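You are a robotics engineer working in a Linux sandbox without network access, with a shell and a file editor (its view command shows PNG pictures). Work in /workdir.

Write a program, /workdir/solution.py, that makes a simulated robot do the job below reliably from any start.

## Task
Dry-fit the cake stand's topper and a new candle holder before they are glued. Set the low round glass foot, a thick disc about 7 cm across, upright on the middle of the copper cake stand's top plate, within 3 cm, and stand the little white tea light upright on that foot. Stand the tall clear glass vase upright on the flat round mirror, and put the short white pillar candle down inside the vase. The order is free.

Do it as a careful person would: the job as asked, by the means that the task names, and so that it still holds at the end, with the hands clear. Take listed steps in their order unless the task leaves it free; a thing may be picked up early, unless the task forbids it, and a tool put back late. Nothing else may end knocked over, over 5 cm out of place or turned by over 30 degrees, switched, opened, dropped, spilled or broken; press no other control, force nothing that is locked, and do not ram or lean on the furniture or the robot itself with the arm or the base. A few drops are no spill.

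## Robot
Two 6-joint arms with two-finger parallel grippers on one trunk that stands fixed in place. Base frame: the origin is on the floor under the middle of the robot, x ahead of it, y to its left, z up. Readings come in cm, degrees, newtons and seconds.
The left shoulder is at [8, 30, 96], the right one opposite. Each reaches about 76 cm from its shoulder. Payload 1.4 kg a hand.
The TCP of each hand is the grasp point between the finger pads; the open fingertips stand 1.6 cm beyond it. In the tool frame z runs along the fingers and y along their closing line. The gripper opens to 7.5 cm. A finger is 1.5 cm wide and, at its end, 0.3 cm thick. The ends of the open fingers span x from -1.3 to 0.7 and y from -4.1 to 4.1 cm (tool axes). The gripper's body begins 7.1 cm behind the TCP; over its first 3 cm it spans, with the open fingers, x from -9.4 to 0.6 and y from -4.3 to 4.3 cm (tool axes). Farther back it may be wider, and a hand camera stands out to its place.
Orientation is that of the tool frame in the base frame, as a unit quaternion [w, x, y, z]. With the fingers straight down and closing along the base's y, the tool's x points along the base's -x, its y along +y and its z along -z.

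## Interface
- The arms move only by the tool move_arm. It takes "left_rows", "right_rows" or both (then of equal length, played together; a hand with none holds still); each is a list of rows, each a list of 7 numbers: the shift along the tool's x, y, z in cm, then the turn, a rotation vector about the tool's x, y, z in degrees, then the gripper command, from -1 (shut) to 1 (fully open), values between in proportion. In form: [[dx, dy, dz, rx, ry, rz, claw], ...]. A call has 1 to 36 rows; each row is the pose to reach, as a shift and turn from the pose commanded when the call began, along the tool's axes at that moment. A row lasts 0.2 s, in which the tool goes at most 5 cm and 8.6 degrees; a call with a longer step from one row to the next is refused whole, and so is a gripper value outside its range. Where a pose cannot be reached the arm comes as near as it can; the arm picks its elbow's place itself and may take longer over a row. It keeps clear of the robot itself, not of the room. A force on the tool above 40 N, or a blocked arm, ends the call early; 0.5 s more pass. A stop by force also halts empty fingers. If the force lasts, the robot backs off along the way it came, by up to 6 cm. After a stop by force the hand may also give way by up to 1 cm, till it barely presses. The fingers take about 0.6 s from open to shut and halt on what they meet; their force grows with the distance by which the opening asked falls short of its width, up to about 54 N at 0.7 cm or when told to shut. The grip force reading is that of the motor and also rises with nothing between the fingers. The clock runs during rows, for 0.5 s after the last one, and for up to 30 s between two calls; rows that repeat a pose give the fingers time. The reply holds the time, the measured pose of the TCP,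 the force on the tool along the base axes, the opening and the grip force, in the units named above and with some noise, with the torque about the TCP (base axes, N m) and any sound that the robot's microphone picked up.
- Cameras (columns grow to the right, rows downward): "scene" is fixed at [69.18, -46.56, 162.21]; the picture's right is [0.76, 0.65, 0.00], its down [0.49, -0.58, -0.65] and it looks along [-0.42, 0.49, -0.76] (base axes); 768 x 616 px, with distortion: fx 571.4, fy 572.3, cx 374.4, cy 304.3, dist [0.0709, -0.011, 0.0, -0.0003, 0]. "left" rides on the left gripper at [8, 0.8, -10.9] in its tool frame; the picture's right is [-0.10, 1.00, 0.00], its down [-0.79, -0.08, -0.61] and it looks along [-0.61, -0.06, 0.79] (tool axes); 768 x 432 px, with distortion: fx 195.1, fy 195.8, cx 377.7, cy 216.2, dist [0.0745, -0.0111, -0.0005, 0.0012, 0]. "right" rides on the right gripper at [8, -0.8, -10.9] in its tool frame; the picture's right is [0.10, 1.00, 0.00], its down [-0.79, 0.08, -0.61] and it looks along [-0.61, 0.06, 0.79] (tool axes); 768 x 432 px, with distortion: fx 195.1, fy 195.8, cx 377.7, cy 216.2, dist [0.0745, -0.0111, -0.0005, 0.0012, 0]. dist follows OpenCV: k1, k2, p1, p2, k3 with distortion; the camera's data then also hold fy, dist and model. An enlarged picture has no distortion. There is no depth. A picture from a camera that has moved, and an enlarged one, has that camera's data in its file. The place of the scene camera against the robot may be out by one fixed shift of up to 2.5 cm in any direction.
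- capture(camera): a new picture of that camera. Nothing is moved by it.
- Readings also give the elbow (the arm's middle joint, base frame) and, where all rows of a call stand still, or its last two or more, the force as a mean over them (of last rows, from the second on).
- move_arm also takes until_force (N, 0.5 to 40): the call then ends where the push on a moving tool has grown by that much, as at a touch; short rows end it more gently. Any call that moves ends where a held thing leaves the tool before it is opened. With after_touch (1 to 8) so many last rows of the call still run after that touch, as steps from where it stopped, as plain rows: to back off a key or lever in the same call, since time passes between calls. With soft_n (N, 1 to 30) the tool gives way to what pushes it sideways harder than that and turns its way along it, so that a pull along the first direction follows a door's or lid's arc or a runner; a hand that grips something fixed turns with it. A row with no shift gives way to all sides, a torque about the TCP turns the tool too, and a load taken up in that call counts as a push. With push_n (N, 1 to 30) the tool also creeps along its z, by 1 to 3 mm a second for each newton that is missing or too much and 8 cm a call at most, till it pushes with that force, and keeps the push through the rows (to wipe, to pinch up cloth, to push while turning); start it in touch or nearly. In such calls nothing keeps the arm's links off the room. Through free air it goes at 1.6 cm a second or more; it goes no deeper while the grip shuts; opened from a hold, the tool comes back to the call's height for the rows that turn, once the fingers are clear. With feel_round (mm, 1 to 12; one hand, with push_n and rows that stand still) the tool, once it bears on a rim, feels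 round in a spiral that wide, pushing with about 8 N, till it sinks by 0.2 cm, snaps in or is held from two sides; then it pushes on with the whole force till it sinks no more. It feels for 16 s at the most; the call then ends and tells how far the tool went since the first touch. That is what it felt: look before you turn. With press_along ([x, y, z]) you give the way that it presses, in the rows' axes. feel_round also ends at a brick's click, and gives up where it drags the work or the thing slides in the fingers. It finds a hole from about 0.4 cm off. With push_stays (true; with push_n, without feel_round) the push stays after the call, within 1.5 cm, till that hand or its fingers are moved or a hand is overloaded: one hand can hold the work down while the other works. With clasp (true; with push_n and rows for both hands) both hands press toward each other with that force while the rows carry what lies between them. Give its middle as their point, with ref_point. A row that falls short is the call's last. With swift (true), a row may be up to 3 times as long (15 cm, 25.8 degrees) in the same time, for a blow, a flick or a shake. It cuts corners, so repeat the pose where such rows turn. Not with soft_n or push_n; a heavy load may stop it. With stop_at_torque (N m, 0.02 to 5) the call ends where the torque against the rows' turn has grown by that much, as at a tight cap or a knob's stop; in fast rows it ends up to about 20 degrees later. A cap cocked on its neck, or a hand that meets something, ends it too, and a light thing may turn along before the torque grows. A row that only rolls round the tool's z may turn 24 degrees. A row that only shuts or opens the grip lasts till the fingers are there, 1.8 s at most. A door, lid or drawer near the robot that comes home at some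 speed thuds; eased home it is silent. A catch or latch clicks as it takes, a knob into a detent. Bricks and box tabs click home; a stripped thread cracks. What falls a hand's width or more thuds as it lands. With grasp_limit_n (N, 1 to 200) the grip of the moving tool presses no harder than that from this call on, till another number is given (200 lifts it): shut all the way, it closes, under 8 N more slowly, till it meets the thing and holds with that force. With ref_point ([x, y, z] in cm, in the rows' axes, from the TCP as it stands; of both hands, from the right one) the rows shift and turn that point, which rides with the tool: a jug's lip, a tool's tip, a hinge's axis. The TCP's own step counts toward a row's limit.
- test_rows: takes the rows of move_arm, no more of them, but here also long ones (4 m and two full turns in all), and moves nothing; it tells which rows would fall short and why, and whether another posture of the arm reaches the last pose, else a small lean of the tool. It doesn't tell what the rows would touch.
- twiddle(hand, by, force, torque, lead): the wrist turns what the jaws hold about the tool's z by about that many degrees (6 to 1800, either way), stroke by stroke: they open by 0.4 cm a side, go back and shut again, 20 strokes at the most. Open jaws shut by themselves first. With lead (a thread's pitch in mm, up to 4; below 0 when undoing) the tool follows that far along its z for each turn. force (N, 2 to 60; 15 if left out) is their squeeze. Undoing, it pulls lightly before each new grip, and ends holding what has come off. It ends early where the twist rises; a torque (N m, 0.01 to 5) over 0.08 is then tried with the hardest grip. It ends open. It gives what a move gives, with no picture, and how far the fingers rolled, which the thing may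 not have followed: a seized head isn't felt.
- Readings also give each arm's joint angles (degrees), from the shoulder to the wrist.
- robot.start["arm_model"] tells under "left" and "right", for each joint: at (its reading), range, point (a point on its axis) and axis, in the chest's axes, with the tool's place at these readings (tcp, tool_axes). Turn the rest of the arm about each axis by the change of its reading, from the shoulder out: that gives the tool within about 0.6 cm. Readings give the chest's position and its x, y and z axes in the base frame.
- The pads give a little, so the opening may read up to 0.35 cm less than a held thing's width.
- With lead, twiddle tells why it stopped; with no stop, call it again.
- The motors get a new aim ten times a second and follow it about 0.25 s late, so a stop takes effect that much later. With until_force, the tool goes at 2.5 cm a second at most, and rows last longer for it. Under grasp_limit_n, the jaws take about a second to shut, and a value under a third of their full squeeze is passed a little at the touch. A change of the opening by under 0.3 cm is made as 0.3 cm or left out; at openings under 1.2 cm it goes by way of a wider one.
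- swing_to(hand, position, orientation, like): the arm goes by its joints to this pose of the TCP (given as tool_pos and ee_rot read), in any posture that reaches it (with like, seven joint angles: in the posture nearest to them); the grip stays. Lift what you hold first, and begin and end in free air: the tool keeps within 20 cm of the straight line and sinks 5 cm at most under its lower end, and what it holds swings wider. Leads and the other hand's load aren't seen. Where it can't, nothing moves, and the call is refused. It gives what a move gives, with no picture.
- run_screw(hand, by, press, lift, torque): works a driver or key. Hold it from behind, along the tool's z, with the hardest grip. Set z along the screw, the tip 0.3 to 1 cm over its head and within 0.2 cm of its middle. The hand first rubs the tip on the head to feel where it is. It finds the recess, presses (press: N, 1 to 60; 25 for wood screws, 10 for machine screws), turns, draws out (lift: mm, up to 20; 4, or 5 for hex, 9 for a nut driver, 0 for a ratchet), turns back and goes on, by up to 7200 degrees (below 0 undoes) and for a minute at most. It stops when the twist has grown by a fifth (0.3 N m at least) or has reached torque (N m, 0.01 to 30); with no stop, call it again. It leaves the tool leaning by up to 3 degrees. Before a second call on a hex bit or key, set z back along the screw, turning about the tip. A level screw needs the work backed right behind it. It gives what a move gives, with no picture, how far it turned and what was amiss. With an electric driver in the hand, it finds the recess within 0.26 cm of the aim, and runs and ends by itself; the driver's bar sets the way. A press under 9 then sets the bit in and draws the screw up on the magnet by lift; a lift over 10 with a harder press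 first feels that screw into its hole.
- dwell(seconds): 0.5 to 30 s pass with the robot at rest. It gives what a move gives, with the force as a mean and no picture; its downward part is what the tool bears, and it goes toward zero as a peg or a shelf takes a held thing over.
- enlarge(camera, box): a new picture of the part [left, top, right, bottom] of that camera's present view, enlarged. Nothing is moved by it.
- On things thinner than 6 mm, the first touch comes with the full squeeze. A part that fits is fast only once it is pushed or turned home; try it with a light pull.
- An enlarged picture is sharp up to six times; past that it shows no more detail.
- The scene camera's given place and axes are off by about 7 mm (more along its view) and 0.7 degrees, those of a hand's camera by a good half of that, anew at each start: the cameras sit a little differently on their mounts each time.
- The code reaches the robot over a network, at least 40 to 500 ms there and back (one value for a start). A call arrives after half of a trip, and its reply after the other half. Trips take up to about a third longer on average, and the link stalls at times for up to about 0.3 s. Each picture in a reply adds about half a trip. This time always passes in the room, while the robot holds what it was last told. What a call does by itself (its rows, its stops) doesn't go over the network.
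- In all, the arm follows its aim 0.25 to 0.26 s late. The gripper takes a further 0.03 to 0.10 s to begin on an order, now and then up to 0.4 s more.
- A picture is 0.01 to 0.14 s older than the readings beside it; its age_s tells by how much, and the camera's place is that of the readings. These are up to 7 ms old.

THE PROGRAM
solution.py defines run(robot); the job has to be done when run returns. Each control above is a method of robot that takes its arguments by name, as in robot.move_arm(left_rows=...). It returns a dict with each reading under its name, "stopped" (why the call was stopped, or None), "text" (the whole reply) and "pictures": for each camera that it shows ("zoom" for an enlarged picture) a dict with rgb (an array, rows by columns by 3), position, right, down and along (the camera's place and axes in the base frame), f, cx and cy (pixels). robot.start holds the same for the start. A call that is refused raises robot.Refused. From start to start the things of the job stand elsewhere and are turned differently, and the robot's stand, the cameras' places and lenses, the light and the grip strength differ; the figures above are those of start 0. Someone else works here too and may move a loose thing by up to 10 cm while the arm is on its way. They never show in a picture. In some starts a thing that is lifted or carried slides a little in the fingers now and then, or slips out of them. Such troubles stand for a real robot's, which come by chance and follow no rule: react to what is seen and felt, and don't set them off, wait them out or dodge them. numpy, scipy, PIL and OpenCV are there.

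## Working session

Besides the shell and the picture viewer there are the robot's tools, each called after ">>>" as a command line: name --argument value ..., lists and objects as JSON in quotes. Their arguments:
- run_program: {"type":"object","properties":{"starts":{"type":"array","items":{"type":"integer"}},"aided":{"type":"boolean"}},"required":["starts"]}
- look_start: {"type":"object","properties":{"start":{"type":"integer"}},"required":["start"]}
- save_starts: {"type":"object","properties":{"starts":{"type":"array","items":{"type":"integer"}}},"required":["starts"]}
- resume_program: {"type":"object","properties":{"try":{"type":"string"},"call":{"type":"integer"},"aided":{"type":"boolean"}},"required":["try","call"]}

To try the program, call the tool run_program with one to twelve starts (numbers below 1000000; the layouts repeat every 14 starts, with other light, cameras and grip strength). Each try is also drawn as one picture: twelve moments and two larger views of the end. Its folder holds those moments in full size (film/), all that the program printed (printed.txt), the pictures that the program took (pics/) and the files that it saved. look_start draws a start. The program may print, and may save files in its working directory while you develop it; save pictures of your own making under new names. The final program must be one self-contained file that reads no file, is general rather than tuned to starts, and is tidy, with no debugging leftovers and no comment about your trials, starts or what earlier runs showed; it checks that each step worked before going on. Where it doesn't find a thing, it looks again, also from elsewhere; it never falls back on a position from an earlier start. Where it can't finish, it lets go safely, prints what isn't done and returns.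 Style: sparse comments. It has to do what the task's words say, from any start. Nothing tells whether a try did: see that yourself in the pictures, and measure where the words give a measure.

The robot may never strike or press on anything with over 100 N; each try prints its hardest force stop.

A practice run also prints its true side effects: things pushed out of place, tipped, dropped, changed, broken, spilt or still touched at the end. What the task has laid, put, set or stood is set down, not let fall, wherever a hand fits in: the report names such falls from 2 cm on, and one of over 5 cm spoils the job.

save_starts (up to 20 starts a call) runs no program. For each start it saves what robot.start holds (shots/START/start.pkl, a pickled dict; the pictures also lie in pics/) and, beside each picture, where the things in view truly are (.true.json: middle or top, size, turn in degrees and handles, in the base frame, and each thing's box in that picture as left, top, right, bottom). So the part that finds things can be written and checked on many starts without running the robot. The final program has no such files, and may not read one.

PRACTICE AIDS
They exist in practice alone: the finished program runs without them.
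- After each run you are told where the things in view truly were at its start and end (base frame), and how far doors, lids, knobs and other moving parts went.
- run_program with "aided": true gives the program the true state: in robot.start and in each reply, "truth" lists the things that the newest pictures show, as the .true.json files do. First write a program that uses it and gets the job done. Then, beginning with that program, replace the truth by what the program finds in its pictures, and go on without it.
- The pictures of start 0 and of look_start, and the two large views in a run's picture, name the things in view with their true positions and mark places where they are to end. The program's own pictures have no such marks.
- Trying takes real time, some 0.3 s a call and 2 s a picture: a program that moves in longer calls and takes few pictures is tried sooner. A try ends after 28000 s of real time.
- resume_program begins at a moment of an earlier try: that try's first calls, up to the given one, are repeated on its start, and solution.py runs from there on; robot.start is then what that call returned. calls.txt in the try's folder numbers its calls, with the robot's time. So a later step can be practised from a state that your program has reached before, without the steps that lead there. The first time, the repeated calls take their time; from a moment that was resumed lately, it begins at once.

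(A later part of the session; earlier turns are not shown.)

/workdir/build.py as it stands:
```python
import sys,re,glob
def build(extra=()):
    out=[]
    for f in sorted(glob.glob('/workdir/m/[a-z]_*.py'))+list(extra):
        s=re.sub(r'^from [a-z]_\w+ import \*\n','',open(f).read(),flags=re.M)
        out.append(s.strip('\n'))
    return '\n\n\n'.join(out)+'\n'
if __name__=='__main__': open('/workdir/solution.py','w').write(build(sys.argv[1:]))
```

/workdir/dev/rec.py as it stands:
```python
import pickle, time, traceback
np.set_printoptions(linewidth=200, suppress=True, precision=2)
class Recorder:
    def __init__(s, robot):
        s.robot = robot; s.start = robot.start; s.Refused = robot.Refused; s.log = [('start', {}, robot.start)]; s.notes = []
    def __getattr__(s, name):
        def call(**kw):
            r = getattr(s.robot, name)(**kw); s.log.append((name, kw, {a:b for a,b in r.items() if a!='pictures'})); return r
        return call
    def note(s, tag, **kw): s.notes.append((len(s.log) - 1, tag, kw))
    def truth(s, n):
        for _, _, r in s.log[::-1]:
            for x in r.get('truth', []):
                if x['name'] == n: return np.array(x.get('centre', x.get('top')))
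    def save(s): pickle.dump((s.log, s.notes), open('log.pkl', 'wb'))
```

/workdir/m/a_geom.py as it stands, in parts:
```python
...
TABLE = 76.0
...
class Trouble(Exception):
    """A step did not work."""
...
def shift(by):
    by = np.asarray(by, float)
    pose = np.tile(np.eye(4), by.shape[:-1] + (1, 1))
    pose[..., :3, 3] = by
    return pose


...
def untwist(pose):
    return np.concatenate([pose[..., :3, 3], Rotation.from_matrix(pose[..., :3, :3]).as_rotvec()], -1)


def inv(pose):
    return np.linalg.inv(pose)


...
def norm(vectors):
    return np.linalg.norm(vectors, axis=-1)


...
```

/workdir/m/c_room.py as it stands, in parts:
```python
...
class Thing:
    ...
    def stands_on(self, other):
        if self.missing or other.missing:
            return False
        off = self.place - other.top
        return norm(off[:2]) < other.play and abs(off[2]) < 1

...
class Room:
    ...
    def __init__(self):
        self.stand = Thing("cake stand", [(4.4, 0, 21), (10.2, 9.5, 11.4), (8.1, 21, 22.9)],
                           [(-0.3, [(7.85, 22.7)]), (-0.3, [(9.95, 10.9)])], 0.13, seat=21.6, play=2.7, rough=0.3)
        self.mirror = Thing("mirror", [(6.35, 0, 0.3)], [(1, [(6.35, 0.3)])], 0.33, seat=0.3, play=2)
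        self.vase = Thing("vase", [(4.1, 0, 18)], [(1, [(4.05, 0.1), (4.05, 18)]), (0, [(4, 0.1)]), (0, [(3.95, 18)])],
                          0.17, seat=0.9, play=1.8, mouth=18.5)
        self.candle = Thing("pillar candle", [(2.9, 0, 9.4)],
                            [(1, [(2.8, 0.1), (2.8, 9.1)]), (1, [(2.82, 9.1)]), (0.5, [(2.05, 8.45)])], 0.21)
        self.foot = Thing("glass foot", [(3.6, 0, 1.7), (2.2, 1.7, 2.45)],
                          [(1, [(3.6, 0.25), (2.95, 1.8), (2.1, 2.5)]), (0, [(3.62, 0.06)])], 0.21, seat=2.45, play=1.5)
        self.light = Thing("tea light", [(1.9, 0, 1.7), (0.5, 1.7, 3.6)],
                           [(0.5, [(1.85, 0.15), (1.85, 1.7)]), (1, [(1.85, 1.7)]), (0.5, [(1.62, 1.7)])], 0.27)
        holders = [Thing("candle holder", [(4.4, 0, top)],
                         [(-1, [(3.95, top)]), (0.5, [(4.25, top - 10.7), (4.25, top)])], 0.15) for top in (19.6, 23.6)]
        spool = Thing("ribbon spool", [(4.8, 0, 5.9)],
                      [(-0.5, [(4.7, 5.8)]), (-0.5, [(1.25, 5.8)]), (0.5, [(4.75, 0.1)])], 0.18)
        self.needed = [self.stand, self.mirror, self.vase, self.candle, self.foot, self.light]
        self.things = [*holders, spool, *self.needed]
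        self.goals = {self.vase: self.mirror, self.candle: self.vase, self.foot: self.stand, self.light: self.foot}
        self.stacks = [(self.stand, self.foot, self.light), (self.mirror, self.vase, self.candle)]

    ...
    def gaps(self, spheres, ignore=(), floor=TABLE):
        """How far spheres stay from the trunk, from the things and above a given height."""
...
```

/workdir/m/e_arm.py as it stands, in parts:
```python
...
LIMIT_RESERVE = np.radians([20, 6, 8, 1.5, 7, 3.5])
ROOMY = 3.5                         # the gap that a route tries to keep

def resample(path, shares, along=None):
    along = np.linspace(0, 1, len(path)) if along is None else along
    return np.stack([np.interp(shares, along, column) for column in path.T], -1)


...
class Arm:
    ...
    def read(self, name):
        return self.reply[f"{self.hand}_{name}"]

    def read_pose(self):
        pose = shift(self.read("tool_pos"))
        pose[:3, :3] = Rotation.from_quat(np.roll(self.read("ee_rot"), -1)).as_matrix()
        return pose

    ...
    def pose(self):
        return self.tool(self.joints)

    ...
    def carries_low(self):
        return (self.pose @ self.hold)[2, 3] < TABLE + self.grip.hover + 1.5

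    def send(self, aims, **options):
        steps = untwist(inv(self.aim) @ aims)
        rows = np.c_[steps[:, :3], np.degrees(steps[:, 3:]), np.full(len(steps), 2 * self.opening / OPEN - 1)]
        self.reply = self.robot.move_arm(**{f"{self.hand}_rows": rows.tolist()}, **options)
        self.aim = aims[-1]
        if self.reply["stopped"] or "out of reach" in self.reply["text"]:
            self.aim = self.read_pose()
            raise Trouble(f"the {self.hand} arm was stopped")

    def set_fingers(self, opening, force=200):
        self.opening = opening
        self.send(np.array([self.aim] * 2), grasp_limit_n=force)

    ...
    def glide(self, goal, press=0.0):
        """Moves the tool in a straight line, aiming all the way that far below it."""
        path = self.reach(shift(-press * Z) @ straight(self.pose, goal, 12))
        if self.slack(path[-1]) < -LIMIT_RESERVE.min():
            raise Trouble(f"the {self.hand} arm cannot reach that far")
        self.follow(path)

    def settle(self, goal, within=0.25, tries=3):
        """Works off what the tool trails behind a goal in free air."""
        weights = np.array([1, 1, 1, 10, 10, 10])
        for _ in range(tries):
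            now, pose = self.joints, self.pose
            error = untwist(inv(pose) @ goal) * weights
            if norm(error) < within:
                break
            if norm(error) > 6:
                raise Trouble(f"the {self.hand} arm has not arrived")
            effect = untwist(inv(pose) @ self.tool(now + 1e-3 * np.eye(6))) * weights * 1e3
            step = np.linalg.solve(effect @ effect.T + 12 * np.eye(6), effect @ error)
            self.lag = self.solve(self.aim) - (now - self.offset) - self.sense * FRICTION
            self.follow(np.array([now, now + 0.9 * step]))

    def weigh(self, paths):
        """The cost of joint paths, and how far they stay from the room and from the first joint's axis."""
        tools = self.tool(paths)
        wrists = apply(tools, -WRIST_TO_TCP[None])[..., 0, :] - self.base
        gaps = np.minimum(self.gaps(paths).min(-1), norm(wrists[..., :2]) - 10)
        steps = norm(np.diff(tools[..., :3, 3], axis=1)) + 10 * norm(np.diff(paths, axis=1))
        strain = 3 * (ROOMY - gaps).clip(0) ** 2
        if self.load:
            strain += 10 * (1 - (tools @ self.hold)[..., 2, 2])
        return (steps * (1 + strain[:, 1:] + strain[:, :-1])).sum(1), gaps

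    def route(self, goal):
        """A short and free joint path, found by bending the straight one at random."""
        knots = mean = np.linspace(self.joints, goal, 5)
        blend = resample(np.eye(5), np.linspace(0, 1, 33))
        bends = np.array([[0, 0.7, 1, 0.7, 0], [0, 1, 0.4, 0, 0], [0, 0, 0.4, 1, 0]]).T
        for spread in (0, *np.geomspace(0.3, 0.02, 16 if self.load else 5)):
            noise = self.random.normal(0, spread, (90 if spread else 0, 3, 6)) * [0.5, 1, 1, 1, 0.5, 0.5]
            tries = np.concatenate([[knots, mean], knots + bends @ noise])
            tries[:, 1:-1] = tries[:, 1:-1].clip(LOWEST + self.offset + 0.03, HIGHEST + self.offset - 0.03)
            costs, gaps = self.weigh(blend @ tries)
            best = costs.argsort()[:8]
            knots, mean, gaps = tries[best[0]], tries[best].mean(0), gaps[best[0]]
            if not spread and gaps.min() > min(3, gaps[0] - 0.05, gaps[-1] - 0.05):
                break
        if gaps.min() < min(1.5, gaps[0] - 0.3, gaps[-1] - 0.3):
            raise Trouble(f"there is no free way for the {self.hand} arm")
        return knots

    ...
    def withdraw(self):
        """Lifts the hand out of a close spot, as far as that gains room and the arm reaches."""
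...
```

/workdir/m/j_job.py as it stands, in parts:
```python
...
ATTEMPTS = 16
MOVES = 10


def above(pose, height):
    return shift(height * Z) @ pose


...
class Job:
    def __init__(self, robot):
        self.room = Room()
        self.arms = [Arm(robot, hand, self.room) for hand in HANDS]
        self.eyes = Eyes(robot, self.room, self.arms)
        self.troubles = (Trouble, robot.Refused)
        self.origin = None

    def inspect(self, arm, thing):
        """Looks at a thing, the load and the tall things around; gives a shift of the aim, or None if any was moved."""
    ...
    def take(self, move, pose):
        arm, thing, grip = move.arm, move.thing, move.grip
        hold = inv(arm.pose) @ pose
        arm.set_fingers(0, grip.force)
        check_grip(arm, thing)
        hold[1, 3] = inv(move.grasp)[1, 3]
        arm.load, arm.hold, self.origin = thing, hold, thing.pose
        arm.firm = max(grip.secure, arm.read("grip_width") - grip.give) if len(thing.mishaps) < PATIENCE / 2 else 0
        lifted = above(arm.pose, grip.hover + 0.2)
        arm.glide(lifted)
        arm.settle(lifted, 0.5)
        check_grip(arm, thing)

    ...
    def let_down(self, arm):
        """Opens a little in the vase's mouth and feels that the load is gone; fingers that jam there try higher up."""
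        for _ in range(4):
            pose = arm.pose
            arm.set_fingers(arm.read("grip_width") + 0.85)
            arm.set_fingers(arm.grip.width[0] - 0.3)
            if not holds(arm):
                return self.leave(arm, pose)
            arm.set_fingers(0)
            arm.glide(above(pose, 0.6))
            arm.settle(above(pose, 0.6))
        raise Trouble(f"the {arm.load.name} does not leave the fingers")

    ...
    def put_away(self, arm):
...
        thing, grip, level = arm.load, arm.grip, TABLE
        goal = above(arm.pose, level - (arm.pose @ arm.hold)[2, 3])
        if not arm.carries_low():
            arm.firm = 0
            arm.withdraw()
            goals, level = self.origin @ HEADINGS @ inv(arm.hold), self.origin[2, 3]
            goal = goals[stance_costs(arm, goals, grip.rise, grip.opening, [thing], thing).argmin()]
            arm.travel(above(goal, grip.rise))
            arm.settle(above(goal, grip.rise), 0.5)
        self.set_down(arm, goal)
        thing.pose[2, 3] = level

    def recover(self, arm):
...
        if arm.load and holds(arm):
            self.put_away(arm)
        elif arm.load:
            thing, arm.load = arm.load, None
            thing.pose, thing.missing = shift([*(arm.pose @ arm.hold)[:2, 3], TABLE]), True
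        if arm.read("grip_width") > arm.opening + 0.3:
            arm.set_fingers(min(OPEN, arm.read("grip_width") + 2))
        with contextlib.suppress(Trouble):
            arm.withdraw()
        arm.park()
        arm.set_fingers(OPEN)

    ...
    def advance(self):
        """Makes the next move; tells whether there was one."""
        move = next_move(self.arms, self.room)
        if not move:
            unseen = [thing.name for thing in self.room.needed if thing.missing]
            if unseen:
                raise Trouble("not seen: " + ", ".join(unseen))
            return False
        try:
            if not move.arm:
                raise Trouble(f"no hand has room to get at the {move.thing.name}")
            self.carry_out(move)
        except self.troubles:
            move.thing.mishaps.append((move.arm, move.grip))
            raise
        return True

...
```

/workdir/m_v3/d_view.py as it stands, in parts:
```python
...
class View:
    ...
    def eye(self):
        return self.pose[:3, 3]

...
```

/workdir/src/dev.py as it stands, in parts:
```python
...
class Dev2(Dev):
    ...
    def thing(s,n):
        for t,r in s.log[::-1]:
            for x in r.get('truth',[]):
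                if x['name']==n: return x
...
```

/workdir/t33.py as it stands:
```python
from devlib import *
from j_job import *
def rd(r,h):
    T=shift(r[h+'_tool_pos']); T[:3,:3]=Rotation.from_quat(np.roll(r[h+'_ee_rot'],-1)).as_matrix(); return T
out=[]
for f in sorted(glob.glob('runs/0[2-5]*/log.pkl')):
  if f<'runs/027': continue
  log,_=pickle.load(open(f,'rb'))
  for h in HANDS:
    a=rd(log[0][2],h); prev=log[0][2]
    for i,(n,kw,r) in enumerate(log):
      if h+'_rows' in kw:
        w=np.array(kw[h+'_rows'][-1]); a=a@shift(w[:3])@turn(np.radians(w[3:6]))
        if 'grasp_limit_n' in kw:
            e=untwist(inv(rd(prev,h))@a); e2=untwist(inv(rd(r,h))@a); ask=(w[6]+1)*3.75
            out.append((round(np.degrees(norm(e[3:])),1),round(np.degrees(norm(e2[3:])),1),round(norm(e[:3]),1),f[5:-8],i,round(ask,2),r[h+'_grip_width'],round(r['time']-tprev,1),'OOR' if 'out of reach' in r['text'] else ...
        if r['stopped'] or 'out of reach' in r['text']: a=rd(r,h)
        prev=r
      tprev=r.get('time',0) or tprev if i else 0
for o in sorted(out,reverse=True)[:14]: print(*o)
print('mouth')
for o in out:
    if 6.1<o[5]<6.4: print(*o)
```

```bash
cd /workdir && python3 - <<'E'
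def sub(f,a,b):
    s=open(f).read(); assert s.count(a)==1,(f,a,s.count(a)); open(f,'w').write(s.replace(a,b))
f='m/e_arm.py'
sub(f,'''        self.aim = aims[-1]
        if self.reply["stopped"] or "out of reach" in self.reply["text"]:
            self.aim = self.read_pose()
            raise Trouble(f"the {self.hand} arm was stopped")
''','''        self.aim, pose, text = aims[-1], self.read_pose(), self.reply["text"]
        short = untwist(inv(pose) @ self.aim)
        if self.reply["stopped"] or "out of reach" in text and norm(short * TURN_WEIGHTS) > 4:
            self.aim = pose
            raise Trouble(f"the {self.hand} arm was stopped")
        if "out of reach" in text:
            self.aim = pose @ shift(short[:3] * ("short by 0.0 cm" in text))
''')
sub(f,'''        weights = np.array([1, 1, 1, 10, 10, 10])
''','')
sub(f,"error = untwist(inv(pose) @ goal) * weights","error = untwist(inv(pose) @ goal) * TURN_WEIGHTS")
sub(f,"np.eye(6))) * weights * 1e3","np.eye(6))) * TURN_WEIGHTS * 1e3")
sub(f,"ROOMY = 3.5 ","TURN_WEIGHTS = np.array([1, 1, 1, 10, 10, 10])\nROOMY = 3.5 ")
sub(f,"TABLE + self.grip.hover + 1.5","TABLE + self.grip.hover + 3.5")
sub(f,'''        if gaps.min() < min(1.5, gaps[0] - 0.3, gaps[-1] - 0.3):
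''','''        gaps = self.weigh(resample(knots, np.linspace(0, 1, 161))[None])[1][0]
        if gaps.min() < min(1.3, gaps[0] - 0.4, gaps[-1] - 0.4):
''')
sub(f,'''    def weigh(self, paths):''','''    def sink(self, depth):
        """Lowers the hand by steps till something bears it, by that depth at the most."""
        start, self.lag = self.pose, np.zeros(6)
        for step in np.linspace(0, depth, int(depth) + 2)[1:]:
            self.glide(shift(-step * Z) @ start)
            if self.pose[2, 3] > start[2, 3] - step + 0.9:
                break

    def weigh(self, paths):''')
sub('m/c_room.py',"mouth=18.5","mouth=18.9")
f='m/j_job.py'
sub(f,'arm.read("grip_width") + 0.85','arm.read("grip_width") + 0.75')
sub(f,'''        arm.load, arm.hold, self.origin = thing, hold, thing.pose
''','''        for rider in self.room.things:
            if rider.stands_on(thing):
                rider.pose, rider.missing = None, True
        arm.load, arm.hold, self.origin = thing, hold, thing.pose
''')
sub(f,'''        thing, grip, level = arm.load, arm.grip, TABLE
        goal = above(arm.pose, level - (arm.pose @ arm.hold)[2, 3])
        if not arm.carries_low():
            arm.firm = 0
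            arm.withdraw()
''','''        thing, grip, arm.firm = arm.load, arm.grip, 0
        if arm.carries_low():
            arm.sink(max(0, (arm.pose @ arm.hold)[2, 3] - TABLE))
            goal, level = arm.pose, TABLE
        else:
            arm.withdraw()
''')
sub(f,'''        """Brings an arm to rest, with empty fingers."""
''','''        """Brings an arm to rest, with empty fingers; those that could not open are stuck inside something."""
        if arm.read("grip_width") < arm.opening - 0.2:
            arm.set_fingers(max(0, arm.read("grip_width") - 1.2))
''')
sub(f,'''            unseen = [thing.name for thing in self.room.needed if thing.missing]
            if unseen:
''','''            unseen = [thing.name for thing in self.room.needed if thing.missing]
            if unseen and self.searches < SEARCHES:
                self.searches += 1
''')
sub(f,'''        self.origin = None
''','''        self.origin = None
        self.searches = 0
''')
sub(f,"MOVES = 10\n","MOVES = 10\nSEARCHES = 5\n")
E
python3 build.py; sed -n '/def put_away/,/def take_stock/p' m/j_job.py
```

```text
    def put_away(self, arm):
        """Sets the load down right there while it is low over the table, else where it stood."""
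        thing, grip, arm.firm = arm.load, arm.grip, 0
        if arm.carries_low():
            arm.sink(max(0, (arm.pose @ arm.hold)[2, 3] - TABLE))
            goal, level = arm.pose, TABLE
        else:
            arm.withdraw()
            goals, level = self.origin @ HEADINGS @ inv(arm.hold), self.origin[2, 3]
            goal = goals[stance_costs(arm, goals, grip.rise, grip.opening, [thing], thing).argmin()]
            arm.travel(above(goal, grip.rise))
            arm.settle(above(goal, grip.rise), 0.5)
        self.set_down(arm, goal)
        thing.pose[2, 3] = level

    def recover(self, arm):
        """Brings an arm to rest, with empty fingers; those that could not open are stuck inside something."""
        if arm.read("grip_width") < arm.opening - 0.2:
            arm.set_fingers(max(0, arm.read("grip_width") - 1.2))
        if arm.load and holds(arm):
            self.put_away(arm)
        elif arm.load:
            thing, arm.load = arm.load, None
            thing.pose, thing.missing = shift([*(arm.pose @ arm.hold)[:2, 3], TABLE]), True
        if arm.read("grip_width") > arm.opening + 0.3:
            arm.set_fingers(min(OPEN, arm.read("grip_width") + 2))
        with contextlib.suppress(Trouble):
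            arm.withdraw()
        arm.park()
        arm.set_fingers(OPEN)

    def take_stock(self):
```

```bash
cd /workdir && python3 - <<'E'
def sub(f,a,b):
    s=open(f).read(); assert s.count(a)==1,(f,a,s.count(a)); open(f,'w').write(s.replace(a,b))
sub('m/j_job.py','''        for rider in self.room.things:
            if rider.stands_on(thing):
''','''        for rider, support in self.room.goals.items():
            if support is thing and rider.stands_on(thing):
''')
E
python3 build.py && python3 t30.py | cut -c1-150 | head -5; timeout 500 python3 t24.py | tail -30 | cut -c1-120
```

```text
0 r legs 6 max 4.0 z 2.4-2.7 tilt 0 g 3.7 | r legs 6 max 4.0 z 2.4-2.7 tilt 0 g 3.7 | r legs 6 max 3.8 z 2.3-2.6 tilt 0 g 3.6 | r legs 6 max 4.0 z 2.4
1 r legs 4 max 5.1 z 2.4-2.9 tilt 0 g 3.7 | r legs 4 max 5.1 z 2.4-2.9 tilt 0 g 3.7 | r legs 5 max 4.0 z 2.4-3.0 tilt 0 g 3.7 | r legs 5 max 3.8 z 2.4
2 r legs 5 max 3.9 z 2.2-2.4 tilt 0 g 3.5 | r legs 5 max 3.9 z 2.2-2.4 tilt 0 g 3.5 | r legs 4 max 3.8 z 2.4-2.8 tilt 0 g 3.7 | r legs 4 max 4.7 z 2.4
3 r legs 6 max 3.9 z 2.4-2.8 tilt 0 g 3.7 | r legs 6 max 3.9 z 2.4-2.8 tilt 0 g 3.7 | r legs 8 max 5.0 z 2.4-2.8 tilt 0 g 3.7 | r legs 5 max 4.0 z 2.3
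4 r legs 6 max 3.7 z 2.4-2.8 tilt 0 g 3.7 | r legs 6 max 3.7 z 2.4-2.8 tilt 0 g 3.7 | r legs 8 max 4.1 z 2.4-3.8 tilt 0 g 3.7 | r legs 6 max 5.0 z 2.3
0  foot l r0 19 turn 60 rows 24 exposed 16 len 42 33 top 6.6 gap 1.9 1.9 2.9 tilt 8 t 1.3
0  foot l r0 19 turn 60 rows 25 exposed 18 len 42 36 top 7.7 gap 1.9 1.9 2.9 tilt 9 t 1.3
1  foot l r0 18 turn 60 rows 24 exposed 15 len 41 31 top 5.7 gap 1.4 1.4 2.9 tilt 13 t 1.2
1  foot l r0 18 turn 60 rows 26 exposed 18 len 44 36 top 6.8 gap 1.4 1.4 2.9 tilt 12 t 1.3
2  foot l r0 21 turn 30 rows 24 exposed 17 len 42 34 top 7.9 gap 3.0 2.9 2.9 tilt 6 t 1.4
2  foot l r0 21 turn 30 rows 23 exposed 16 len 40 32 top 7.2 gap 3.0 2.9 2.9 tilt 5 t 1.4
3  foot l r0 16 turn 50 rows 26 exposed 17 len 43 34 top 7.3 gap 0.3 0.3 2.9 tilt 15 t 1.4
3  foot l r0 16 turn 50 rows 27 exposed 17 len 44 34 top 6.5 gap 0.3 0.3 2.9 tilt 13 t 1.4
4  foot l r0 17 turn 40 rows 35 exposed 25 len 60 49 top 6.7 gap 0.3 0.3 2.7 tilt 8 t 1.5
4  foot l r0 17 turn 40 rows 28 exposed 19 len 42 33 top 7.3 gap 0.3 0.3 2.9 tilt 11 t 1.5
5  foot l r0 18 turn 50 rows 34 exposed 25 len 50 44 top 8.0 gap 0.5 0.5 3.0 tilt 22 t 1.5
5  foot l r0 18 turn 50 rows 35 exposed 26 len 63 53 top 9.4 gap 0.5 0.5 3.0 tilt 14 t 1.6
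6  foot l r0 16 turn 150 rows 52 exposed 38 len 57 43 top 6.7 gap 1.4 1.4 2.9 tilt 18 t 1.6
6  foot l r0 16 turn 150 rows 46 exposed 30 len 60 41 top 6.9 gap 1.4 1.4 2.9 tilt 17 t 1.1
7  foot l r0 20 turn 40 rows 25 exposed 15 len 42 30 top 6.1 gap 1.9 1.9 3.0 tilt 6 t 1.1
7  foot l r0 20 turn 40 rows 28 exposed 18 len 49 36 top 7.7 gap 1.9 1.9 3.0 tilt 7 t 1.1
8  foot l r0 19 turn 50 rows 28 exposed 20 len 45 38 top 7.0 gap 0.8 0.8 2.9 tilt 18 t 1.0
8  foot l r0 19 turn 50 rows 28 exposed 20 len 46 40 top 6.8 gap 0.8 0.8 2.9 tilt 19 t 1.0
9  foot l r0 19 turn 60 rows 26 exposed 18 len 44 36 top 7.3 gap 1.8 1.8 2.9 tilt 11 t 1.0
9  foot l r0 19 turn 60 rows 26 exposed 18 len 43 35 top 6.8 gap 1.8 1.8 2.9 tilt 8 t 1.1
10  foot l r0 27 turn 20 rows 31 exposed 23 len 55 48 top 7.7 gap 1.3 1.3 2.9 tilt 19 t 1.1
10  foot l r0 27 turn 20 rows 31 exposed 22 len 55 45 top 7.3 gap 1.3 1.3 2.9 tilt 14 t 1.1
11  foot l r0 19 turn 60 rows 23 exposed 15 len 40 31 top 6.7 gap 2.3 2.3 2.9 tilt 10 t 1.1
11  foot l r0 19 turn 60 rows 23 exposed 14 len 40 29 top 6.0 gap 2.3 2.3 2.9 tilt 14 t 1.1
12  foot l r0 17 turn 70 rows 31 exposed 20 len 50 38 top 6.9 gap 0.7 0.7 2.7 tilt 7 t 1.0
12  foot l r0 17 turn 70 rows 29 exposed 19 len 43 32 top 5.6 gap 0.7 0.7 2.9 tilt 14 t 1.1
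13  foot l r0 18 turn 50 rows 28 exposed 20 len 45 38 top 8.6 gap 0.8 0.8 3.0 tilt 17 t 1.2
13  foot l r0 18 turn 50 rows 25 exposed 16 len 41 32 top 6.3 gap 0.8 0.8 3.0 tilt 12 t 1.1
[28.96 19.82 37.25  7.04]
```

```bash
cd /workdir && python3 build.py dev/rec.py dev/trace.py && python3 -c "import solution"
```

```text
(no output)
```

>>> run_program --starts '[119,125,126,127,128,129]'

```text
start 119: the program ran to its end; ended at 329 s after 246 calls; force stops 0; side effects: none; picture: runs/060_start119/film.png
truly, at the start (base frame, cm): glass foot middle [63.4, 19.2, 77.2], turned 71.0 degrees; cake stand's top plate top [45.4, 27.4, 97.6], turned -45.0 degrees; tea light middle [32.7, -1.6, 77.8], turned 7.0 degrees; glass foot's top top [63.4, 19.2, 78.5], turned 71.0 degrees; glass vase middle [52.9, -18.8, 85.0], turned 28.0 degrees; round mirror top [49.5, 0.0, 76.3], turned -45.0 degrees; short pillar candle middle [69.9, 0.4, 80.7], turned -138.0 degrees; cake stand middle [45.5, 27.2, 87.5], turned -45.0 degrees; loaded glue stick middle [53.8, 42.8, 77.6], slid to 0.0 (shut 0.0, open 9.6); glue gun middle [62.3, 46.3, 77.3], turned -9.0 degrees; glue gun trigger middle [60.3, 45.8, 77.3], turned to -0.0 degrees (shut 0.0, open 17.0); wire stand middle [66.4, 42.8, 77.4], turned to -0.0 degrees (shut 0.0, open 75.0); bead trim middle [48.9, 14.1, 77.2]; round mirror middle [49.5, 0.0, 76.1], turned -45.0 degrees; short candle holder middle [71.5, 35.0, 85.8], turned -25.0 degrees; tall candle holder middle [72.1, 44.0, 87.8], turned -5.0 degrees
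truly, at the end (base frame, cm): glass foot middle [45.4, 27.4, 98.9], turned 32.0 degrees; cake stand's top plate top [45.4, 27.4, 97.6], turned -45.0 degrees; tea light middle [46.0, 27.2, 101.9], turned 58.0 degrees; glass foot's top top [45.4, 27.4, 100.1], turned 32.0 degrees; glass vase middle [49.8, -0.7, 85.3], turned 50.0 degrees; short pillar candle middle [49.8, -1.2, 81.9], turned -128.0 degrees; cake stand middle [45.5, 27.2, 87.5], turned -45.0 degrees; loaded glue stick middle [53.8, 42.8, 77.6], slid to 0.0 (shut 0.0, open 9.6)
truly, parts that move: loaded glue stick slides from 0 (shut) to 96 (open) mm: 0 at the start, 0 to 0 on the way, 0 at the end; glue gun trigger turns from 0 (shut) to 17 (open) degrees: -0 at the start, -0 to -0 on the way, -0 at the end; wire stand turns from 0 (shut) to 75 (open) degrees: -0 at the start, -0 to -0 on the way, -0 at the end; glue gun switch slides from 0 (shut) to 6 (open) mm: 6 at the start, 6 to 6 on the way, 6 at the end

start 125: the program ran to its end; ended at 277 s after 219 calls; force stops 0; side effects: none; picture: runs/060_start125/film.png
truly, at the start (base frame, cm): glass foot middle [58.6, 10.0, 77.2], turned -110.0 degrees; cake stand's top plate top [41.9, 16.8, 97.6], turned -45.0 degrees; tea light middle [38.2, -0.4, 77.8], turned 12.0 degrees; glass foot's top top [58.6, 10.0, 78.5], turned -110.0 degrees; glass vase middle [55.6, -22.7, 85.0], turned -63.0 degrees; round mirror top [46.0, -10.6, 76.3], turned -45.0 degrees; short pillar candle middle [65.5, 2.8, 80.7], turned 45.0 degrees; cake stand middle [41.9, 16.6, 87.5], turned -45.0 degrees; loaded glue stick middle [50.2, 32.2, 77.6], slid to 0.0 (shut 0.0, open 9.6); round mirror middle [46.0, -10.6, 76.1],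 turned -45.0 degrees; glue gun middle [58.7, 35.7, 77.3], turned -9.0 degrees; glue gun trigger middle [56.8, 35.2, 77.3], turned to -0.0 degrees (shut 0.0, open 17.0); bead trim middle [45.4, 3.5, 77.2]; wire stand middle [62.9, 32.2, 77.4], turned to -0.0 degrees (shut 0.0, open 75.0); short candle holder middle [68.0, 24.4, 85.8], turned -25.0 degrees; tall candle holder middle [68.6, 33.4, 87.8], turned -5.0 degrees
truly, at the end (base frame, cm): glass foot middle [42.0, 17.0, 98.9], turned -160.0 degrees; cake stand's top plate top [41.9, 16.8, 97.6], turned -45.0 degrees; tea light middle [41.8, 16.8, 101.9], turned 3.0 degrees; glass foot's top top [42.0, 17.0, 100.1], turned -160.0 degrees; glass vase middle [46.2, -10.3, 85.3], turned -45.0 degrees; round mirror top [46.0, -10.6, 76.3], turned -45.0 degrees; short pillar candle middle [46.4, -10.1, 81.9], turned 67.0 degrees; cake stand middle [42.0, 16.6, 87.5], turned -45.0 degrees; loaded glue stick middle [50.2, 32.2, 77.6], slid to 0.0 (shut 0.0, open 9.6); glue gun switch middle [53.8, 33.8, 79.0], slid to 0.6 (shut 0.0, open 0.6)
truly, parts that move: loaded glue stick slides from 0 (shut) to 96 (open) mm: 0 at the start, 0 to 0 on the way, 0 at the end; glue gun trigger turns from 0 (shut) to 17 (open) degrees: -0 at the start, -0 to -0 on the way, -0 at the end; wire stand turns from 0 (shut) to 75 (open) degrees: -0 at the start, -0 to -0 on the way, -0 at the end; glue gun switch slides from 0 (shut) to 6 (open) mm: 6 at the start, 6 to 6 on the way, 6 at the end

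start 126: the program ran to its end; ended at 331 s after 286 calls; force stops 0; side effects: none; picture: runs/060_start126/film.png
truly, at the start (base frame, cm): glass foot middle [56.1, 13.5, 77.2], turned -151.0 degrees; cake stand's top plate top [38.3, 20.3, 97.6], turned -45.0 degrees; tea light middle [35.0, 1.8, 77.8], turned -157.0 degrees; glass foot's top top [56.1, 13.5, 78.5], turned -151.0 degrees; glass vase middle [50.8, -29.3, 85.0], turned 124.0 degrees; round mirror top [42.4, -7.1, 76.3], turned -45.0 degrees; short pillar candle middle [60.3, -2.8, 80.7], turned 132.0 degrees; glue gun switch middle [50.2, 37.4, 79.0], slid to 0.6 (shut 0.0, open 0.6); loaded glue stick middle [46.7, 35.7, 77.6], slid to 0.0 (shut 0.0, open 9.6); glue gun middle [55.2, 39.2, 77.3], turned -9.0 degrees; glue gun trigger middle [53.2, 38.8, 77.3], turned to -0.0 degrees (shut 0.0, open 17.0); cake stand middle [38.4, 20.1, 87.5], turned -45.0 degrees; short candle holder middle [64.5, 27.9, 85.8], turned -25.0 degrees; wire stand middle [59.3, 35.8, 77.4], turned to -0.0 degrees (shut 0.0, open 75.0); tall candle holder middle [65.1, 36.9, 87.8], turned -5.0 degrees; ribbon spool middle [70.6, 21.2, 78.9], turned -45.0 degrees
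truly, at the end (base frame, cm): glass foot middle [37.9, 20.4, 98.9], turned 161.0 degrees; cake stand's top plate top [38.3, 20.3, 97.6], turned -45.0 degrees; tea light middle [37.7, 20.3, 101.9], turned -167.0 degrees; glass foot's top top [37.9, 20.4, 100.1], turned 161.0 degrees; glass vase middle [42.5, -7.2, 85.3], turned 146.0 degrees; round mirror top [42.4, -7.1, 76.3], turned -45.0 degrees; short pillar candle middle [42.6, -7.1, 81.9], turned 109.0 degrees; cake stand middle [38.4, 20.1, 87.5], turned -45.0 degrees; loaded glue stick middle [46.7, 35.7, 77.6], slid to 0.0 (shut 0.0, open 9.6); glue gun switch middle [50.2, 37.4, 79.0], slid to 0.6 (shut 0.0, open 0.6); glue gun middle [55.2, 39.2, 77.3], turned -9.0 degrees; glue gun trigger middle [53.2, 38.8, 77.3], turned to -0.0 degrees (shut 0.0, open 17.0)
truly, parts that move: glue gun switch slides from 0 (shut) to 6 (open) mm: 6 at the start, 6 to 6 on the way, 6 at the end; loaded glue stick slides from 0 (shut) to 96 (open) mm: 0 at the start, 0 to 0 on the way, 0 at the end; glue gun trigger turns from 0 (shut) to 17 (open) degrees: -0 at the start, -0 to -0 on the way, -0 at the end; wire stand turns from 0 (shut) to 75 (open) degrees: -0 at the start, -0 to -0 on the way, -0 at the end

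start 127: the program ran to its end; ended at 287 s after 243 calls; force stops 0; side effects: none; picture: runs/060_start127/film.png
truly, at the start (base frame, cm): glass foot middle [55.1, 13.5, 77.2], turned -59.0 degrees; cake stand's top plate top [38.3, 20.3, 97.6], turned -45.0 degrees; tea light middle [36.2, 2.5, 77.8], turned 53.0 degrees; glass foot's top top [55.1, 13.5, 78.5], turned -59.0 degrees; glass vase middle [52.4, -14.6, 85.0], turned 148.0 degrees; round mirror top [42.4, -7.1, 76.3], turned -45.0 degrees; short pillar candle middle [63.4, -6.9, 80.7], turned -137.0 degrees; glue gun switch middle [50.2, 37.4, 79.0], slid to 0.6 (shut 0.0, open 0.6); loaded glue stick middle [46.7, 35.7, 77.6], slid to 0.0 (shut 0.0, open 9.6); glue gun middle [55.2, 39.2, 77.3], turned -9.0 degrees; glue gun trigger middle [53.2, 38.8, 77.3], turned to -0.0 degrees (shut 0.0, open 17.0); cake stand middle [38.4, 20.1, 87.5], turned -45.0 degrees; short candle holder middle [64.5, 27.9, 85.8], turned -25.0 degrees; wire stand middle [59.3, 35.8, 77.4], turned to -0.0 degrees (shut 0.0, open 75.0); tall candle holder middle [65.1, 36.9, 87.8], turned -5.0 degrees; ribbon spool middle [70.6, 21.2, 78.9], turned -45.0 degrees
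truly, at the end (base frame, cm): glass foot middle [38.5, 20.6, 98.9], turned 1.0 degrees; cake stand's top plate top [38.3, 20.3, 97.6], turned -45.0 degrees; tea light middle [38.3, 20.7, 101.9], turned 43.0 degrees; glass foot's top top [38.5, 20.6, 100.1], turned 1.0 degrees; glass vase middle [42.8, -6.9, 85.3], turned 167.0 degrees; round mirror top [42.4, -7.1, 76.3], turned -45.0 degrees; short pillar candle middle [43.1, -6.5, 81.9], turned -138.0 degrees; cake stand middle [38.4, 20.1, 87.5], turned -45.0 degrees; loaded glue stick middle [46.7, 35.7, 77.6], slid to 0.0 (shut 0.0, open 9.6); glue gun switch middle [50.2, 37.4, 79.0], slid to 0.6 (shut 0.0, open 0.6); glue gun middle [55.2, 39.2, 77.3], turned -9.0 degrees; glue gun trigger middle [53.2, 38.8, 77.3], turned to -0.0 degrees (shut 0.0, open 17.0)
truly, parts that move: glue gun switch slides from 0 (shut) to 6 (open) mm: 6 at the start, 6 to 6 on the way, 6 at the end; loaded glue stick slides from 0 (shut) to 96 (open) mm: 0 at the start, 0 to 0 on the way, 0 at the end; glue gun trigger turns from 0 (shut) to 17 (open) degrees: -0 at the start, -0 to -0 on the way, -0 at the end; wire stand turns from 0 (shut) to 75 (open) degrees: -0 at the start, -0 to -0 on the way, -0 at the end

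start 128: the program ran to its end; ended at 458 s after 314 calls; force stops 0; side effects: none; picture: runs/060_start128/film.png
truly, at the start (base frame, cm): glass foot middle [54.5, 6.9, 77.2], turned -6.0 degrees; cake stand's top plate top [38.3, 20.3, 97.6], turned -45.0 degrees; tea light middle [29.1, -3.8, 77.8], turned 120.0 degrees; glass foot's top top [54.5, 6.9, 78.5], turned -6.0 degrees; glass vase middle [47.2, -23.5, 85.0], turned 8.0 degrees; round mirror top [42.4, -7.1, 76.3], turned -45.0 degrees; short pillar candle middle [64.3, -7.7, 80.7], turned -53.0 degrees; cake stand middle [38.4, 20.1, 87.5], turned -45.0 degrees; loaded glue stick middle [46.7, 35.7, 77.6], slid to 0.0 (shut 0.0, open 9.6); glue gun switch middle [50.2, 37.4, 79.0], slid to 0.6 (shut 0.0, open 0.6); glue gun middle [55.2, 39.2, 77.3], turned -9.0 degrees; wire stand middle [59.3, 35.8, 77.4], turned to -0.0 degrees (shut 0.0, open 75.0); short candle holder middle [64.5, 27.9, 85.8], turned -25.0 degrees; bead trim middle [41.9, 7.0, 77.2]; tall candle holder middle [65.1, 36.9, 87.8], turned -5.0 degrees; round mirror middle [42.4, -7.1, 76.1], turned -45.0 degrees
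truly, at the end (base frame, cm): glass foot middle [38.3, 20.7, 98.9], turned -39.0 degrees; cake stand's top plate top [38.4, 20.3, 97.6], turned -45.0 degrees; tea light middle [37.8, 20.9, 101.9], turned 140.0 degrees; glass foot's top top [38.3, 20.7, 100.1], turned -39.0 degrees; glass vase middle [42.1, -7.4, 85.3], turned 41.0 degrees; round mirror top [42.4, -7.1, 76.3], turned -45.0 degrees; short pillar candle middle [41.6, -7.7, 81.9], turned -51.0 degrees; cake stand middle [38.4, 20.1, 87.5], turned -45.0 degrees; loaded glue stick middle [46.7, 35.7, 77.6], slid to 0.0 (shut 0.0, open 9.6); glue gun switch middle [50.2, 37.4, 79.0], slid to 0.6 (shut 0.0, open 0.6)
truly, parts that move: loaded glue stick slides from 0 (shut) to 96 (open) mm: 0 at the start, 0 to 0 on the way, 0 at the end; glue gun switch slides from 0 (shut) to 6 (open) mm: 6 at the start, 6 to 6 on the way, 6 at the end; wire stand turns from 0 (shut) to 75 (open) degrees: -0 at the start, -0 to -0 on the way, -0 at the end; glue gun trigger turns from 0 (shut) to 17 (open) degrees: -0 at the start, -0 to -0 on the way, -0 at the end
the left arm was stopped

start 129: the simulator could not run this start; take another
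```

```bash
cd /workdir; ls; grep -E "TROUBLE|MOVE" runs/060_start128/trace.txt | head -40; cat runs/060_start128/printed.txt | tail -20
```

```text
build.py
cache
dev
devlib.py
m
m_pinch
m_push
m_v2
m_v3
mkcache.py
mkreplay.py
mont.py
o1
o2
pics
reach.py
reg0.py
replay.py
runs
shots
solution.py
src
start0
t.py
t10.py
t11.py
t12.py
t13.py
t14.py
t15.py
t16.py
t17.py
t18.py
t19.py
t2.py
t20.py
t21.py
t22.py
t23.py
t24.py
t25.py
t26.py
t27.py
t28.py
t29.py
t3.py
t30.py
t31.py
t32.py
t33.py
t4.py
t5.py
t6.py
t7.py
t8.py
t9.py
tab.py
tplan.py
tr.sh
v
[80] MOVE glass foot left cost 1.6 pitch 25 head 20 
[101] TROUBLE the left arm was stopped | stopped in row 7 (left hand): the held thing left the tool; the commanded pose is now the measured one 147.4
[161] MOVE vase right cost 0.0 pitch 20 head -0 
[205] MOVE glass foot left cost 8.2 pitch 15 head 10 
[246] MOVE pillar candle right cost 1.0 pitch 40 head 30 
[280] MOVE tea light left cost 1.3 pitch 25 head -40 
[305] MOVE none None
the left arm was stopped
```

```bash
cd /workdir; cat build.py; wc -l m/*; python3 t33.py 2>&1 | tail -30
```

```text
import sys,re,glob
def build(extra=()):
    out=[]
    for f in sorted(glob.glob('/workdir/m/[a-z]_*.py'))+list(extra):
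        s=re.sub(r'^from [a-z]_\w+ import \*\n','',open(f).read(),flags=re.M)
        out.append(s.strip('\n'))
    return '\n\n\n'.join(out)+'\n'
if __name__=='__main__': open('/workdir/solution.py','w').write(build(sys.argv[1:]))
   70 m/a_geom.py
   64 m/b_kin.py
  118 m/c_room.py
  145 m/d_view.py
  232 m/e_arm.py
  160 m/f_plan.py
  127 m/g_calib.py
   81 m/h_find.py
  120 m/i_eyes.py
  279 m/j_job.py
 1396 total
3.0 1.6 1.5 059_start120 258 6.24 6.18 1.3 
mouth
3.2 1.4 1.5 027_start7 610 6.2 6.14 1.1 
3.1 2.0 1.6 027_start8 149 6.25 6.2 1.1 
1.9 1.0 0.8 028_start11 251 6.19 6.14 1.3 
2.8 2.7 1.4 028_start3 392 6.26 5.51 5.7 
3.4 1.1 1.6 028_start7 487 6.2 6.25 1.0 
2.7 1.7 1.3 028_start8 155 6.25 6.2 1.3 
1.6 1.6 0.8 029_start3 374 6.26 5.53 5.8 
4.2 3.2 2.7 029_start3 379 6.27 6.22 1.2 
3.0 1.1 1.2 029_start7 293 6.23 6.18 1.0 
2.5 1.2 1.1 038_start103 313 6.23 6.18 1.3 
3.4 1.5 1.5 038_start7 356 6.18 6.23 1.2 
2.7 1.2 1.3 041_start2 367 6.24 6.19 1.3 
0.0 0.2 0.0 041_start2 225 6.28 6.29 1.5 
3.3 1.2 1.2 041_start7 248 6.26 6.31 1.0 
2.5 1.1 1.0 047_start112 606 6.22 6.18 1.2 
2.1 1.2 1.1 047_start113 230 6.2 6.17 1.3 
2.4 1.1 0.9 047_start114 283 6.21 6.16 1.3 
1.2 1.2 0.6 047_start116 209 6.26 6.24 1.2 
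2.7 0.4 1.3 047_start117 231 6.25 6.28 1.3 
2.6 1.5 1.3 047_start118 487 6.25 6.01 1.2 
2.5 1.0 1.1 054_start117 150 6.25 6.28 1.2 
3.0 1.5 1.4 058_start117 148 6.25 6.28 1.1 
3.2 1.2 1.5 059_start119 341 6.23 6.29 1.6 
3.0 1.6 1.5 059_start120 258 6.24 6.18 1.3 
1.3 0.8 0.6 059_start121 231 6.23 6.18 1.4 
2.1 1.2 0.9 059_start122 233 6.26 6.3 1.1 
1.7 2.9 0.8 059_start123 234 6.25 5.83 6.3 
2.9 3.2 1.5 059_start124 229 6.25 5.83 6.1 OOR
```

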